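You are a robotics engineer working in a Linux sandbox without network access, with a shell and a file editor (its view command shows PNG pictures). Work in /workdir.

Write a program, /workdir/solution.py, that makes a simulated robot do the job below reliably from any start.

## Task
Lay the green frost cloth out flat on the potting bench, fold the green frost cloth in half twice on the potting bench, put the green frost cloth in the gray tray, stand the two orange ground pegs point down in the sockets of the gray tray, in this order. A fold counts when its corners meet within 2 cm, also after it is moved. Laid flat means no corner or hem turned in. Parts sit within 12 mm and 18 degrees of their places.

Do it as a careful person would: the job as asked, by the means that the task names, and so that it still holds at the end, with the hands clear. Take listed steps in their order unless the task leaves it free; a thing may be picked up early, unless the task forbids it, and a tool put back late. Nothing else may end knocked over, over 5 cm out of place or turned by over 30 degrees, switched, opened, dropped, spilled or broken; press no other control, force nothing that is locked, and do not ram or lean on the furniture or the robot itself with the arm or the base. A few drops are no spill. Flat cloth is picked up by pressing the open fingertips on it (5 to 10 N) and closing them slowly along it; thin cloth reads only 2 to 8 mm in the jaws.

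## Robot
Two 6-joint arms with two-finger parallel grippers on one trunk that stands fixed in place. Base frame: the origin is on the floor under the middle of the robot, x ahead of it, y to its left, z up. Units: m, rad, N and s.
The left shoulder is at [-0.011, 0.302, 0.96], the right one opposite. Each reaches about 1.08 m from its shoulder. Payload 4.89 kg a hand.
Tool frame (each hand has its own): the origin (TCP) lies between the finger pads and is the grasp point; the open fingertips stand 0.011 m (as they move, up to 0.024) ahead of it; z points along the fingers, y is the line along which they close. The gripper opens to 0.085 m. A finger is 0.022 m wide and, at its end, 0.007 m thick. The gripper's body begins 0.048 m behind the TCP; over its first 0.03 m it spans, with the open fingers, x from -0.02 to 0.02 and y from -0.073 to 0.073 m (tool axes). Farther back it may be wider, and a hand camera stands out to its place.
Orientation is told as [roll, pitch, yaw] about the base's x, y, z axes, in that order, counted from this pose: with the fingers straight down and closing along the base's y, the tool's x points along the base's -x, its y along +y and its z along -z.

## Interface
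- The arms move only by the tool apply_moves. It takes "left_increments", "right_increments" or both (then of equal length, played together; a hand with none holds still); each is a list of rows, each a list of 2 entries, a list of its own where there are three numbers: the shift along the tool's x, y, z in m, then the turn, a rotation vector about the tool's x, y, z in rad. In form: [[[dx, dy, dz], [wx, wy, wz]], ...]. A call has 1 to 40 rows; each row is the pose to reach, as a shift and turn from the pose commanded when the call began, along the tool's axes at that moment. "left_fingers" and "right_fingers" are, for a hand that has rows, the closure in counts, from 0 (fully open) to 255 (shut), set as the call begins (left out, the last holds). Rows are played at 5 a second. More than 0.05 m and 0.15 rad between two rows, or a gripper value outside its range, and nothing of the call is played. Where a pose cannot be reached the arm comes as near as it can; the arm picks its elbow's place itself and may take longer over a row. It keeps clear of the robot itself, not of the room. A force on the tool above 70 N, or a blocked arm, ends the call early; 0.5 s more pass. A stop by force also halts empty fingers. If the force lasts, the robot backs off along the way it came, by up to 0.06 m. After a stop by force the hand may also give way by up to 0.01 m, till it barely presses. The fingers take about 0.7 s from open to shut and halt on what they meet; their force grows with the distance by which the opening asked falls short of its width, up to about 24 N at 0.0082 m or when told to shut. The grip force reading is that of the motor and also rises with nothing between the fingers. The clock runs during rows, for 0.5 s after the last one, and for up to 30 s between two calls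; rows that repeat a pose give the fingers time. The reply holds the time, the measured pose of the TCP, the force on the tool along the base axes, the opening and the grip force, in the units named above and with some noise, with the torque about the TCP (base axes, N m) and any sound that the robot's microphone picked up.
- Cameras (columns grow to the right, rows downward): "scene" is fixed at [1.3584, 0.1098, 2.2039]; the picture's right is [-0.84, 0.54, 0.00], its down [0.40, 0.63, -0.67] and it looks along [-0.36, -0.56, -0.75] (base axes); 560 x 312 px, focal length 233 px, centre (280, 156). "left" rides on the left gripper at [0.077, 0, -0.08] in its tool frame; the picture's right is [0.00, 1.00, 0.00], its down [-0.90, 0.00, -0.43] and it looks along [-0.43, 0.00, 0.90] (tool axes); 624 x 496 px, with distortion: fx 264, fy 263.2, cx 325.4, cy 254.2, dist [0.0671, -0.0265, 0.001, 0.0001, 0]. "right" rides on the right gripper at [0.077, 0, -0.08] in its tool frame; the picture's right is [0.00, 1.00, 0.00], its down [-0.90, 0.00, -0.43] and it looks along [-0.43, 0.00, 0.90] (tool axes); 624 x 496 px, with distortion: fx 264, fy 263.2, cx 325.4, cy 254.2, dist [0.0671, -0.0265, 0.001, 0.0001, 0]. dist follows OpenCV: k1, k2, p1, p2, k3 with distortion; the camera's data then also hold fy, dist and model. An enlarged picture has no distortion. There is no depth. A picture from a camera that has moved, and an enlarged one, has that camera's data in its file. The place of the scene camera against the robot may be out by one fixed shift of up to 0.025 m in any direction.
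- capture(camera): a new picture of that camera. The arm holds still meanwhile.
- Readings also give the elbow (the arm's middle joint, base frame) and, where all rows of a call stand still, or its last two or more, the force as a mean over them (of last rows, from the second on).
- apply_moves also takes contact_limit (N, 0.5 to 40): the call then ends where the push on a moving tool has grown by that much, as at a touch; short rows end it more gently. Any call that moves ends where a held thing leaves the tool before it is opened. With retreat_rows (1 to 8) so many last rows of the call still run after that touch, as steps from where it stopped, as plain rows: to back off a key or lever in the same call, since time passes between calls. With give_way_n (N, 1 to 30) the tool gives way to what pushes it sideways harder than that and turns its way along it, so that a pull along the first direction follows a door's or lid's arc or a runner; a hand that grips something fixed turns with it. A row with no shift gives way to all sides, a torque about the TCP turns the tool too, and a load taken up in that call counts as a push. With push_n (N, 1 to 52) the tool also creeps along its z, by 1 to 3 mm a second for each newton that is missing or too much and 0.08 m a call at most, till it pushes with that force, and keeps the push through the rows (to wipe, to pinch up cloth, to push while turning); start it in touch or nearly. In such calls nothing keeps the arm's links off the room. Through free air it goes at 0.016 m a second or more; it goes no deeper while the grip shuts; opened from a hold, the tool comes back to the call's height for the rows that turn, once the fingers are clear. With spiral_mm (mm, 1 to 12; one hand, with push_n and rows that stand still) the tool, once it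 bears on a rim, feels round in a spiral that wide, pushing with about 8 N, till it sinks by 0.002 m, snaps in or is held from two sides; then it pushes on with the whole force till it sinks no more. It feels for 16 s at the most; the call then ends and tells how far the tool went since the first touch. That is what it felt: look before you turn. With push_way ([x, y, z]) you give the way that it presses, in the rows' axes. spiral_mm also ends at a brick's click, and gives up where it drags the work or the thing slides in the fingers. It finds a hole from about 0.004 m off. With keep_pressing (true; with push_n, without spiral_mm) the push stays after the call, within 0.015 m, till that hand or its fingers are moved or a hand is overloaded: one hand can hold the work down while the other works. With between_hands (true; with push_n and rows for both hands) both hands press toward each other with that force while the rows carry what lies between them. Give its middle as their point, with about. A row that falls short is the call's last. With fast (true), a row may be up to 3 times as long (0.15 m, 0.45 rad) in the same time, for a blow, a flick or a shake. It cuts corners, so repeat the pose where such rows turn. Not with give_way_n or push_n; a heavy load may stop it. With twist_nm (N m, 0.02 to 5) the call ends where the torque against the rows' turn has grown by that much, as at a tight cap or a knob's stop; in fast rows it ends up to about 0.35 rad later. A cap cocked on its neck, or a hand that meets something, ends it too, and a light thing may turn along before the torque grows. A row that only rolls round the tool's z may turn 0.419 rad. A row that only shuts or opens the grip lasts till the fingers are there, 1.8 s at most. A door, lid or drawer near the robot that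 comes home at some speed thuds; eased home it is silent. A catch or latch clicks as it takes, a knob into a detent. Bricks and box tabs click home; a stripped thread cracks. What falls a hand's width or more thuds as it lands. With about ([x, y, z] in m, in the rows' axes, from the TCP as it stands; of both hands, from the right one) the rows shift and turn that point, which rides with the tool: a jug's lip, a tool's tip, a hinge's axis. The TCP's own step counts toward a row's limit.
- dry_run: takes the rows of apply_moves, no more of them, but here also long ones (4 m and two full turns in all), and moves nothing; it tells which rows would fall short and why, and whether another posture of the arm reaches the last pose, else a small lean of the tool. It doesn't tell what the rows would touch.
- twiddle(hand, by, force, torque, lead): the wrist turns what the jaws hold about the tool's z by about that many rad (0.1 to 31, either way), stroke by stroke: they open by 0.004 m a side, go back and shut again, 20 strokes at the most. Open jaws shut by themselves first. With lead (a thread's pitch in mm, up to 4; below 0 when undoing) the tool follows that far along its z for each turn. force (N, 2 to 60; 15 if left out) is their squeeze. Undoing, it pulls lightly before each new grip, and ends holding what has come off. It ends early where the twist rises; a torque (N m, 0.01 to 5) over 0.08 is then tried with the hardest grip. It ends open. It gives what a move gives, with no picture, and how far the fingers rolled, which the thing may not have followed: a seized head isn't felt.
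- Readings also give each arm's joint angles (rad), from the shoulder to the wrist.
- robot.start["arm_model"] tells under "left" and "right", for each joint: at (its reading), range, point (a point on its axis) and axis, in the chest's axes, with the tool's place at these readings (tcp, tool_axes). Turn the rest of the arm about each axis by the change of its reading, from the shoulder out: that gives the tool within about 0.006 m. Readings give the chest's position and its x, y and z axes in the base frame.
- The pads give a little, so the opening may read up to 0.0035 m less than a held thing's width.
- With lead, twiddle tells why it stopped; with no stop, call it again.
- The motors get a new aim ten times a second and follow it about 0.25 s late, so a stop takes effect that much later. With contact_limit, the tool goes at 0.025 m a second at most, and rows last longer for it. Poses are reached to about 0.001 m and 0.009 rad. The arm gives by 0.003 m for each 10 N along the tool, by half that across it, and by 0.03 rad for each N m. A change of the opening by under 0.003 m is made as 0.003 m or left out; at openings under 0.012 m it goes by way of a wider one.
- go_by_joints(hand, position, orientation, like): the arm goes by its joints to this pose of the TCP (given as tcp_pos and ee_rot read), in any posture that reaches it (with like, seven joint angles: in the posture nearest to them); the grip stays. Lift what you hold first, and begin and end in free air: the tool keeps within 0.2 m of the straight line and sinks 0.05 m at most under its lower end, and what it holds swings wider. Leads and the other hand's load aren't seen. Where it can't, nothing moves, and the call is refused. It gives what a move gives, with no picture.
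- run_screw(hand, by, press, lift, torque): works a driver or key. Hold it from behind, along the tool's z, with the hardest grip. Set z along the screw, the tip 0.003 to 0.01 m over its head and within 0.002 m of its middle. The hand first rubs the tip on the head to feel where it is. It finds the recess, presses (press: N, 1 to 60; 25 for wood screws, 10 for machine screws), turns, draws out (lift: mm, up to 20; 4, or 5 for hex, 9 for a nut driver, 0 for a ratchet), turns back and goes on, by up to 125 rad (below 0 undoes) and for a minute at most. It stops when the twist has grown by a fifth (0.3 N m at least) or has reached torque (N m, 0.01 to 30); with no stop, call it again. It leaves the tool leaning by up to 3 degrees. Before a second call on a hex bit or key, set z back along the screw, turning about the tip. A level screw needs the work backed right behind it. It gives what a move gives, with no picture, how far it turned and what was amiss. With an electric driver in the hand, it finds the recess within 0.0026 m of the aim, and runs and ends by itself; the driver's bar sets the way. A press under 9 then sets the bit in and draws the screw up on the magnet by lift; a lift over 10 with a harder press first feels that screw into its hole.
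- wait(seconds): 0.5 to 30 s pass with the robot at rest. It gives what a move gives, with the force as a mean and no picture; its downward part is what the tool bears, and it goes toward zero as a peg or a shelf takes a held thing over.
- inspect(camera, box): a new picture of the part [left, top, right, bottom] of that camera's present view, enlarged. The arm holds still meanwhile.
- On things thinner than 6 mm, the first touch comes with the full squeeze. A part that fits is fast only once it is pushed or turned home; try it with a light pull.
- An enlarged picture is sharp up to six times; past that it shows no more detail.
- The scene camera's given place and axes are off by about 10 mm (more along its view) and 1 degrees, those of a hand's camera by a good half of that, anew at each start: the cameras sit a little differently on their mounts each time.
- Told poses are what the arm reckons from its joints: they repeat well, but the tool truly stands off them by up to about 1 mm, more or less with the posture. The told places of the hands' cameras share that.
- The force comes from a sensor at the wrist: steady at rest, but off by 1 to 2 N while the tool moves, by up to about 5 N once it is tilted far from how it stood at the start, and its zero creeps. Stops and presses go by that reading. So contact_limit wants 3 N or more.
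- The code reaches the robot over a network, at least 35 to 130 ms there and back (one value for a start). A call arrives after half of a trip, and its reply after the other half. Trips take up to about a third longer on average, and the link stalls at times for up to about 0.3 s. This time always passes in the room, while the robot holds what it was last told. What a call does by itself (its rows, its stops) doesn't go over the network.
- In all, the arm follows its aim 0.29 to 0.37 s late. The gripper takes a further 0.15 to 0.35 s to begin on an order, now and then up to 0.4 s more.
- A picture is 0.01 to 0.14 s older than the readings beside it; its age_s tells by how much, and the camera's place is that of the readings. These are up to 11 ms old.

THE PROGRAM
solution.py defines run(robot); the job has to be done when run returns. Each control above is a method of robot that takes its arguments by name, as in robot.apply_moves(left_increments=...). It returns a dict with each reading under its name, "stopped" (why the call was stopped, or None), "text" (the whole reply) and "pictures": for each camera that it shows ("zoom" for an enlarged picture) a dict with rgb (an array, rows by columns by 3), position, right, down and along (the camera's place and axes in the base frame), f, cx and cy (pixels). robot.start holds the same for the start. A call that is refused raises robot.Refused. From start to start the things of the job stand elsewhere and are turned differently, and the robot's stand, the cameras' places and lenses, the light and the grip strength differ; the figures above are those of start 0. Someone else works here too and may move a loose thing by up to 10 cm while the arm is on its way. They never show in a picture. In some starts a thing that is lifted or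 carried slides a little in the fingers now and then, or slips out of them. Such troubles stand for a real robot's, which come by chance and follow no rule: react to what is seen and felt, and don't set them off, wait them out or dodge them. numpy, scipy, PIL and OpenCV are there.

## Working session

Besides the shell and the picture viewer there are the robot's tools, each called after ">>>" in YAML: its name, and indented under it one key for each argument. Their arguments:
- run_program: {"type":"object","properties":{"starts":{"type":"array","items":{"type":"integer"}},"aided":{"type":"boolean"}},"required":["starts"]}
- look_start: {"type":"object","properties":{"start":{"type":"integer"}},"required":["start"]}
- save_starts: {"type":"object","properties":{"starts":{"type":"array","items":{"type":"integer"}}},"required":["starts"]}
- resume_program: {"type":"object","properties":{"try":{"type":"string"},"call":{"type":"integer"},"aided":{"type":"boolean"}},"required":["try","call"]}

Start 0 reads:
time: 0.0
left_tcp_pos: [0.4737, 0.0148, 1.1029]
left_ee_rot: [0.0, 0.0, 0.0]
left_force: [0.0, 0.0, 0.0]
left_ft_torque: [0.0, 0.0, 0.0]
left_opening: 0.0853
left_grasp_force: 0.1
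left_joint angles: [0.541, 0.171, 0.0, 1.485, 1.658, 1.571, 0.541]
left_elbow: [0.1189, 0.377, 1.3789]
right_tcp_pos: [0.4837, -0.5673, 1.1393]
right_ee_rot: [0.0, -0.002, -0.002]
right_force: [0.0, 0.0, 0.0]
right_ft_torque: [0.0, 0.0, 0.0]
right_opening: 0.0853
right_grasp_force: 0.2
right_joint angles: [-0.637, -0.152, 0.0, 1.719, 1.569, 1.571, -0.637]
right_elbow: [0.012, -0.376, 1.38]
chest position: [-0.0001, 0.0, 0.96]
chest axes: [[1.0, -0.0002, 0.0], [0.0002, 1.0, 0.0], [0.0, 0.0, 1.0]]
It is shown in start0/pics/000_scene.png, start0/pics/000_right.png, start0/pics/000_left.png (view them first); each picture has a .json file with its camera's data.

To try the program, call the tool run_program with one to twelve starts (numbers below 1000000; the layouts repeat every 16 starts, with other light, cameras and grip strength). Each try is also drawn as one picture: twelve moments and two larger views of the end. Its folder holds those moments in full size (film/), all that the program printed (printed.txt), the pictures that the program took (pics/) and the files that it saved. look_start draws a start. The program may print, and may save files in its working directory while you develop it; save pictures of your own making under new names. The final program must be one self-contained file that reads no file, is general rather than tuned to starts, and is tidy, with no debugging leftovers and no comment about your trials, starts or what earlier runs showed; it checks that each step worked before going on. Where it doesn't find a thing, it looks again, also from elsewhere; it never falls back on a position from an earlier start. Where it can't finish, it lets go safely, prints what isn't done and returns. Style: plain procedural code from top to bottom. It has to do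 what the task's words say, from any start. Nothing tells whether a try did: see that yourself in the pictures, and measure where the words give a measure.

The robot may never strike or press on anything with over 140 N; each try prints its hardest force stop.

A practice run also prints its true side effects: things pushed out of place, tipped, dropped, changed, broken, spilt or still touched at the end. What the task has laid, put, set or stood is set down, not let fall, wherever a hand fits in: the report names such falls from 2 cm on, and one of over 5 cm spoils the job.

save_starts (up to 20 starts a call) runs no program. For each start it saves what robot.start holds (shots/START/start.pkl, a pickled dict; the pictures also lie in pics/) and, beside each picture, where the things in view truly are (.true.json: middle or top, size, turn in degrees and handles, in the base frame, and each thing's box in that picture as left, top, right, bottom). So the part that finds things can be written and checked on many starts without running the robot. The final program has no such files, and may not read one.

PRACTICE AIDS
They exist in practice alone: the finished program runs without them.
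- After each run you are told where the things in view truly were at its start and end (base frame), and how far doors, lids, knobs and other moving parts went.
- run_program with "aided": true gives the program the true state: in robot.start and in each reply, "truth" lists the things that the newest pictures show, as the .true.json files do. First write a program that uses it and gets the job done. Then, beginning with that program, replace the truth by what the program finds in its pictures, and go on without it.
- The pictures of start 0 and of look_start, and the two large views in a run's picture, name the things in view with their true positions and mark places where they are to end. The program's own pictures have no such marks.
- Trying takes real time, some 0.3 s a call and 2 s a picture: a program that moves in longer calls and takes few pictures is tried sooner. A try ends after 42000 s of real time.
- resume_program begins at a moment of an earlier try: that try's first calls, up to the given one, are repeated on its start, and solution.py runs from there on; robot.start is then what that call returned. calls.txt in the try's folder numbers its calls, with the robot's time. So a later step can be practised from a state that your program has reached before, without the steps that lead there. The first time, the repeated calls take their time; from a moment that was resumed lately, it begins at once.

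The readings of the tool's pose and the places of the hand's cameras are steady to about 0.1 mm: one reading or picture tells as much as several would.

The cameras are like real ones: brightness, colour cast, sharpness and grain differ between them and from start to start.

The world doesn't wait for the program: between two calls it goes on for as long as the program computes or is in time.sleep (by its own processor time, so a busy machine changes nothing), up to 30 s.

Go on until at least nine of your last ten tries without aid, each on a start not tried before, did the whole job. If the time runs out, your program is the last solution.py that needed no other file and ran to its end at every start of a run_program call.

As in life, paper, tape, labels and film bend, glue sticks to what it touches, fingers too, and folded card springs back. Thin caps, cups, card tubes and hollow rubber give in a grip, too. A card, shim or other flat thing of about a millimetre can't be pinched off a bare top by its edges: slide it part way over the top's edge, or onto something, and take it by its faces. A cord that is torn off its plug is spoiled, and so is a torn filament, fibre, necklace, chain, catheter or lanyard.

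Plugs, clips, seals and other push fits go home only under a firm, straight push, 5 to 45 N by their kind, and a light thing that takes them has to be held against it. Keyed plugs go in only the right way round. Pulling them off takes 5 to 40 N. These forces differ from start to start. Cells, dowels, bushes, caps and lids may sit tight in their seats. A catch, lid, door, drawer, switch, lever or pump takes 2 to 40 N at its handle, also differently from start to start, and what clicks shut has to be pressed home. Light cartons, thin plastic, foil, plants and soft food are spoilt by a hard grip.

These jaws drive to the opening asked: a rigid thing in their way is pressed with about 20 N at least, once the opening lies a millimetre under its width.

```bash
cd /workdir; ls -laR . | head -50; cat start0/pics/*.json; nproc; free -g; python3 -c "import cv2, scipy, numpy; print(cv2.__version__, scipy.__version__, numpy.__version__)"; pip list 2>/dev/null
```

```text
.:
total 16
drwxr-xr-x  4 agent agent 4096 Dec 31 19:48 .
drwxr-xr-x 22 root  root  4096 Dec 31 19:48 ..
drwxr-xr-x  2 agent agent 4096 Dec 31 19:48 pics
drwxr-xr-x  3 agent agent 4096 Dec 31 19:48 start0

./pics:
total 8
drwxr-xr-x 2 agent agent 4096 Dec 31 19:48 .
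drwxr-xr-x 4 agent agent 4096 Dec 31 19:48 ..

./start0:
total 12
drwxr-xr-x 3 agent agent 4096 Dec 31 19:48 .
drwxr-xr-x 4 agent agent 4096 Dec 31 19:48 ..
drwxr-xr-x 2 agent agent 4096 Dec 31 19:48 pics

./start0/pics:
total 1072
drwxr-xr-x 2 agent agent   4096 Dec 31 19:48 .
drwxr-xr-x 3 agent agent   4096 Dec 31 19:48 ..
-rw-r--r-- 1 agent agent    273 Jan  1  1970 000_left.json
-rw-r--r-- 1 agent agent 420625 Jan  1  1970 000_left.png
-rw-r--r-- 1 agent agent    274 Jan  1  1970 000_right.json
-rw-r--r-- 1 agent agent 395000 Jan  1  1970 000_right.png
-rw-r--r-- 1 agent agent    197 Jan  1  1970 000_scene.json
-rw-r--r-- 1 agent agent 254216 Jan  1  1970 000_scene.png
{"position": [0.3961, 0.0154, 1.1835], "right": [0.001, 1.0, -0.0012], "down": [0.9026, -0.0005, 0.4305], "along": [0.4305, -0.0014, -0.9026], "f": 264.0, "cx": 325.4, "cy": 254.2, "fy": 263.2, "dist": [0.0671, -0.0265, 0.001, 0.0001, 0], "model": "radial", "age_s": 0.021}{"position": [0.4062, -0.568, 1.2189], "right": [0.0024, 1.0, -0.0007], "down": [0.9021, -0.0018, 0.4316], "along": [0.4316, -0.0017, -0.9021], "f": 264.0, "cx": 325.4, "cy": 254.2, "fy": 263.2, "dist": [0.0671, -0.0265, 0.001, 0.0001, 0], "model": "radial", "age_s": 0.016}{"position": [1.3584, 0.1098, 2.2039], "right": [-0.8419, 0.5396, 0.0], "down": [0.4027, 0.6284, -0.6656], "along": [-0.3591, -0.5603, -0.7464], "f": 233.0, "cx": 280.0, "cy": 156.0, "age_s": 0.03}2
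               total        used        free      shared  buff/cache   available
Mem:               3           0           3           0           0           3
Swap:              0           0           0
4.12.0 1.16.1 2.3.5
```

View /workdir/start0/pics/000_scene.png

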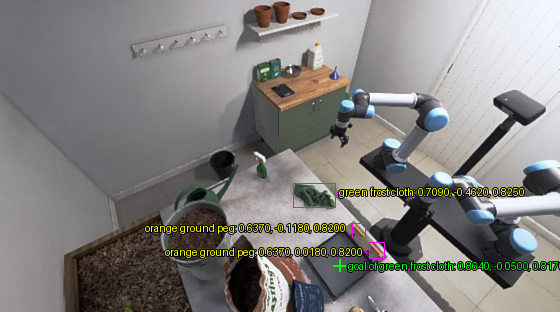

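View /workdir/start0/pics/000_right.png

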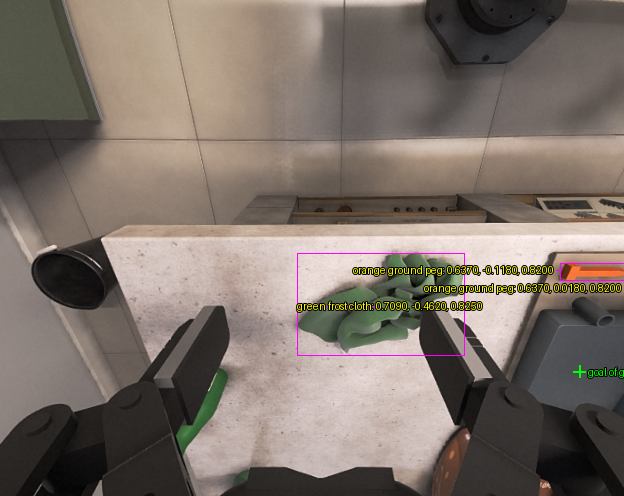

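View /workdir/start0/pics/000_left.png

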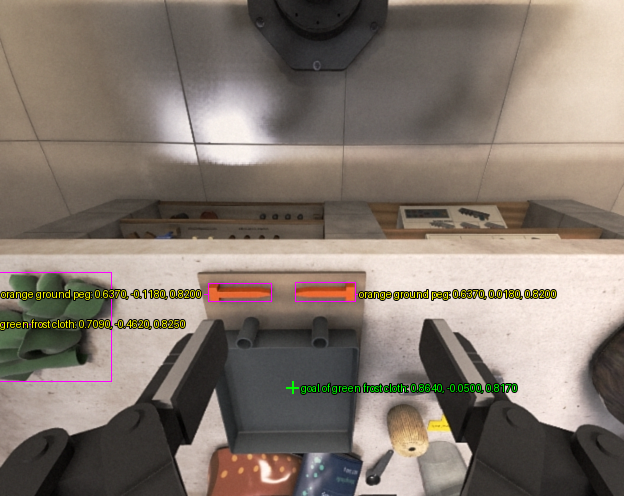

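>>> save_starts:
  starts: [0,1,2,3,4,5,6,7,8,9,10,11,12,13,14,15]

```text
shots/0: start.pkl, pics/000_scene.true.json, pics/000_right.true.json, pics/000_left.true.json
shots/1: start.pkl, pics/000_scene.true.json, pics/000_right.true.json, pics/000_left.true.json
shots/2: start.pkl, pics/000_scene.true.json, pics/000_right.true.json, pics/000_left.true.json
shots/3: start.pkl, pics/000_scene.true.json, pics/000_right.true.json, pics/000_left.true.json
shots/4: start.pkl, pics/000_scene.true.json, pics/000_right.true.json, pics/000_left.true.json
shots/5: start.pkl, pics/000_scene.true.json, pics/000_right.true.json, pics/000_left.true.json
shots/6: start.pkl, pics/000_scene.true.json, pics/000_right.true.json, pics/000_left.true.json
shots/7: start.pkl, pics/000_scene.true.json, pics/000_right.true.json, pics/000_left.true.json
shots/8: start.pkl, pics/000_scene.true.json, pics/000_right.true.json, pics/000_left.true.json
shots/9: start.pkl, pics/000_scene.true.json, pics/000_right.true.json, pics/000_left.true.json
shots/10: start.pkl, pics/000_scene.true.json, pics/000_right.true.json, pics/000_left.true.json
shots/11: start.pkl, pics/000_scene.true.json, pics/000_right.true.json, pics/000_left.true.json
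shots/12: start.pkl, pics/000_scene.true.json, pics/000_right.true.json, pics/000_left.true.json
shots/13: start.pkl, pics/000_scene.true.json, pics/000_right.true.json, pics/000_left.true.json
shots/14: start.pkl, pics/000_scene.true.json, pics/000_right.true.json, pics/000_left.true.json
shots/15: start.pkl, pics/000_scene.true.json, pics/000_right.true.json, pics/000_left.true.json
```

```bash
cd /workdir; ls -R shots/0; cat shots/0/pics/*.true.json; echo; python3 -c "
import pickle
s=pickle.load(open('shots/0/start.pkl','rb'))
for k,v in s.items():
    if k=='pictures':
        for c,p in v.items():
            print(c,{a:(b.shape if hasattr(b,'shape') and a=='rgb' else b) for a,b in p.items()})
    else: print(k,repr(v))
"
```

```text
shots/0:
pics
start.pkl

shots/0/pics:
000_left.json
000_left.png
000_left.true.json
000_right.json
000_right.png
000_right.true.json
000_scene.json
000_scene.png
000_scene.true.json
{"time_s": 0.0, "things": [{"name": "green frost cloth", "centre": [0.709, -0.462, 0.825], "corners": [[0.822, -0.528, 0.829], [0.64, -0.33, 0.81], [0.603, -0.456, 0.816], [0.76, -0.623, 0.819]], "top_z": 0.891, "own_corners": [[0.666, -0.348, 0.801], [0.603, -0.456, 0.816], [0.807, -0.57, 0.801], [0.782, -0.418, 0.804]], "lies_open": 0.2, "box": [-13, 272, 111, 381]}, {"name": "potting bench", "top": [1.11, 0.11, 0.8], "size": [2.04, 1.02], "yaw": -90.0}, {"name": "gray tray", "top": [0.864, -0.05, 0.817], "size": [0.24, 0.28], "yaw": -90.0}, {"name": "orange ground peg", "centre": [0.637, 0.018, 0.82], "size": [0.026, 0.014, 0.096], "yaw": 180.0, "tilt": 90, "foot_top_z": [0.813, 0.827], "box": [295, 282, 355, 301]}, {"name": "orange ground peg", "centre": [0.637, -0.118, 0.82], "size": [0.026, 0.014, 0.096], "yaw": 0.0, "tilt": 90, "foot_top_z": [0.813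, 0.827], "box": [208, 283, 271, 301]}]}{"time_s": 0.0, "things": [{"name": "green frost cloth", "centre": [0.709, -0.462, 0.825], "corners": [[0.822, -0.528, 0.829], [0.64, -0.33, 0.81], [0.603, -0.456, 0.816], [0.76, -0.623, 0.819]], "top_z": 0.891, "own_corners": [[0.666, -0.348, 0.801], [0.603, -0.456, 0.816], [0.807, -0.57, 0.801], [0.782, -0.418, 0.804]], "lies_open": 0.2, "box": [297, 253, 464, 355]}, {"name": "potting bench", "top": [1.11, 0.11, 0.8], "size": [2.04, 1.02], "yaw": -90.0}, {"name": "gray tray", "top": [0.864, -0.05, 0.817], "size": [0.24, 0.28], "yaw": -90.0}, {"name": "orange ground peg", "centre": [0.637, 0.018, 0.82], "size": [0.026, 0.014, 0.096], "yaw": 180.0, "tilt": 90, "foot_top_z": [0.813, 0.827], "box": [645, 267, 664, 276]}, {"name": "orange ground peg", "centre": [0.637, -0.118, 0.82], "size": [0.026, 0.014, 0.096], "yaw": 0.0, "tilt": 90, "foot_top_z": [0.813, 0.827], "box": [560, 263, 629, 280]}]}{"time_s": 0.0, "things": [{"name": "green frost cloth", "centre": [0.709, -0.462, 0.825], "corners": [[0.822, -0.528, 0.829], [0.64, -0.33, 0.81], [0.603, -0.456, 0.816], [0.76, -0.623, 0.819]], "top_z": 0.891, "own_corners": [[0.666, -0.348, 0.801], [0.603, -0.456, 0.816], [0.807, -0.57, 0.801], [0.782, -0.418, 0.804]], "lies_open": 0.2, "box": [293, 183, 335, 207]}, {"name": "potting bench", "top": [1.11, 0.11, 0.8], "size": [2.04, 1.02], "yaw": -90.0}, {"name": "gray tray", "top": [0.864, -0.05, 0.817], "size": [0.24, 0.28], "yaw": -90.0}, {"name": "orange ground peg", "centre": [0.637, 0.018, 0.82], "size": [0.026, 0.014, 0.096], "yaw": 180.0, "tilt": 90, "foot_top_z": [0.813, 0.827], "box": [369, 242, 384, 258]}, {"name": "orange ground peg", "centre": [0.637, -0.118, 0.82], "size": [0.026, 0.014, 0.096], "yaw": 0.0, "tilt": 90, "foot_top_z":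 [0.813, 0.827], "box": [352, 223, 365, 237]}]}
stopped None
text 'time: 0.0\nleft_tcp_pos: [0.4737, 0.0148, 1.1029]\nleft_ee_rot: [0.0, 0.0, 0.0]\nleft_force: [0.0, 0.0, 0.0]\nleft_ft_torque: [0.0, 0.0, 0.0]\nleft_opening: 0.0853\nleft_grasp_force: 0.1\nleft_joint angles: [0.541, 0.171, 0.0, 1.485, 1.658, 1.571, 0.541]\nleft_elbow: [0.1189, 0.377, 1.3789]\nright_tcp_pos: [0.4837, -0.5673, 1.1393]\nright_ee_rot: [0.0, -0.002, -0.002]\nright_force: [0.0, 0.0, 0.0]\nright_ft_torque: [0.0, 0.0, 0.0]\nright_opening: 0.0853\nright_grasp_force: 0.2\nright_joint angles: [-0.637, -0.152, 0.0, 1.719, 1.569, 1.571, -0.637]\nright_elbow: [0.012, -0.376, 1.38]\nchest position: [-0.0001, 0.0, 0.96]\nchest axes: [[1.0, -0.0002, 0.0], [0.0002, 1.0, 0.0], [0.0, 0.0, 1.0]]'
time 0.0
left_tcp_pos [0.4737, 0.0148, 1.1029]
left_ee_rot [0.0, 0.0, 0.0]
left_force [0.0, 0.0, 0.0]
left_ft_torque [0.0, 0.0, 0.0]
left_opening 0.0853
left_grasp_force 0.1
left_joint angles [0.541, 0.171, 0.0, 1.485, 1.658, 1.571, 0.541]
left_elbow [0.1189, 0.377, 1.3789]
right_tcp_pos [0.4837, -0.5673, 1.1393]
right_ee_rot [0.0, -0.002, -0.002]
right_force [0.0, 0.0, 0.0]
right_ft_torque [0.0, 0.0, 0.0]
right_opening 0.0853
right_grasp_force 0.2
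right_joint angles [-0.637, -0.152, 0.0, 1.719, 1.569, 1.571, -0.637]
right_elbow [0.012, -0.376, 1.38]
chest position [-0.0001, 0.0, 0.96]
chest axes [[1.0, -0.0002, 0.0], [0.0002, 1.0, 0.0], [0.0, 0.0, 1.0]]
scene {'position': array([1.3584, 0.1098, 2.2039]), 'right': array([-0.8419,  0.5396,  0.    ]), 'down': array([ 0.4027,  0.6284, -0.6656]), 'along': array([-0.3591, -0.5603, -0.7464]), 'f': 233.0, 'cx': 280.0, 'cy': 156.0, 'age_s': 0.03, 'rgb': (312, 560, 3)}
right {'position': array([ 0.4062, -0.568 ,  1.2189]), 'right': array([ 2.4e-03,  1.0e+00, -7.0e-04]), 'down': array([ 0.9021, -0.0018,  0.4316]), 'along': array([ 0.4316, -0.0017, -0.9021]), 'f': 264.0, 'cx': 325.4, 'cy': 254.2, 'fy': 263.2, 'dist': array([ 0.0671, -0.0265,  0.001 ,  0.0001,  0.    ]), 'model': 'radial', 'age_s': 0.016, 'rgb': (496, 624, 3)}
left {'position': array([0.3961, 0.0154, 1.1835]), 'right': array([ 0.001 ,  1.    , -0.0012]), 'down': array([ 9.026e-01, -5.000e-04,  4.305e-01]), 'along': array([ 0.4305, -0.0014, -0.9026]), 'f': 264.0, 'cx': 325.4, 'cy': 254.2, 'fy': 263.2, 'dist': array([ 0.0671, -0.0265,  0.001 ,  0.0001,  0.    ]), 'model': 'radial', 'age_s': 0.021, 'rgb': (496, 624, 3)}
arm_model {'left': {'at': [0.54105, 0.17157, 0.0, 1.4858, 1.65771, 1.57045, 0.5407], 'range': [[-2.96706, 2.96706], [-1.65806, 1.95477], [0.0, 0.0], [0.03491, 2.86234], [-1.15192, 4.76475], [-2.96706, 2.96706], [-3.05433, 3.05433]], 'point': [[0.06, 0.42, 0.0], [-0.0111, 0.3017, 0.0], [-0.0111, 0.3017, 0.0], [0.1186, 0.3766, 0.4188], [0.4534, 0.1755, 0.3849], [0.388, 0.0666, 0.3849], [0.4737, 0.0151, 0.2849]], 'axis': [[0.0, 0.0, -1.0], [0.515, 0.8572, 0.0], [0.0, 0.0, 0.0], [0.515, 0.8572, 0.0], [-0.515, -0.8572, 0.0], [0.8572, -0.515, 0.0004], [-0.0001, 0.0004, 1.0]], 'slides': [False, False, False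, False, False, False, False], 'tcp': [0.4737, 0.015, 0.1428], 'tool_axes': [[-1.0, 0.0003, -0.0001], [0.0003, 1.0, -0.0004], [0.0001, -0.0004, -1.0]]}, 'right': {'at': [-0.63774, -0.15184, 0.0, 1.71985, 1.56923, 1.5701, -0.63652], 'range': [[-2.96706, 2.96706], [-1.65806, 1.95477], [0.0, 0.0], [0.03491, 2.86234], [-1.15192, 4.76475], [-2.96706, 2.96706], [-3.05433, 3.05433]], 'point': [[0.06, -0.42, 0.0], [0.1422, -0.3091, 0.0], [0.1422, -0.3091, 0.0], [0.0125, -0.3761, 0.4201], [0.3275, -0.6095, 0.4212], [0.4031, -0.5075, 0.4212], [0.4836, -0.567, 0.3213]], 'axis': [[0.0, 0.0, 1.0], [0.5954, 0.8035, 0.0], [0.0, 0.0, 0.0], [0.5954, 0.8035, 0.0], [-0.5954, -0.8035, 0.0], [-0.8035, 0.5954, -0.0012], [0.0014, -0.0001, -1.0]], 'slides': [False, False, False, False, False, False, False], 'tcp': [0.4838, -0.567, 0.1793], 'tool_axes': [[-1.0, 0.0012, -0.0014], [0.0012, 1.0, -0.0001], [0.0014, -0.0001, -1.0]]}}
```

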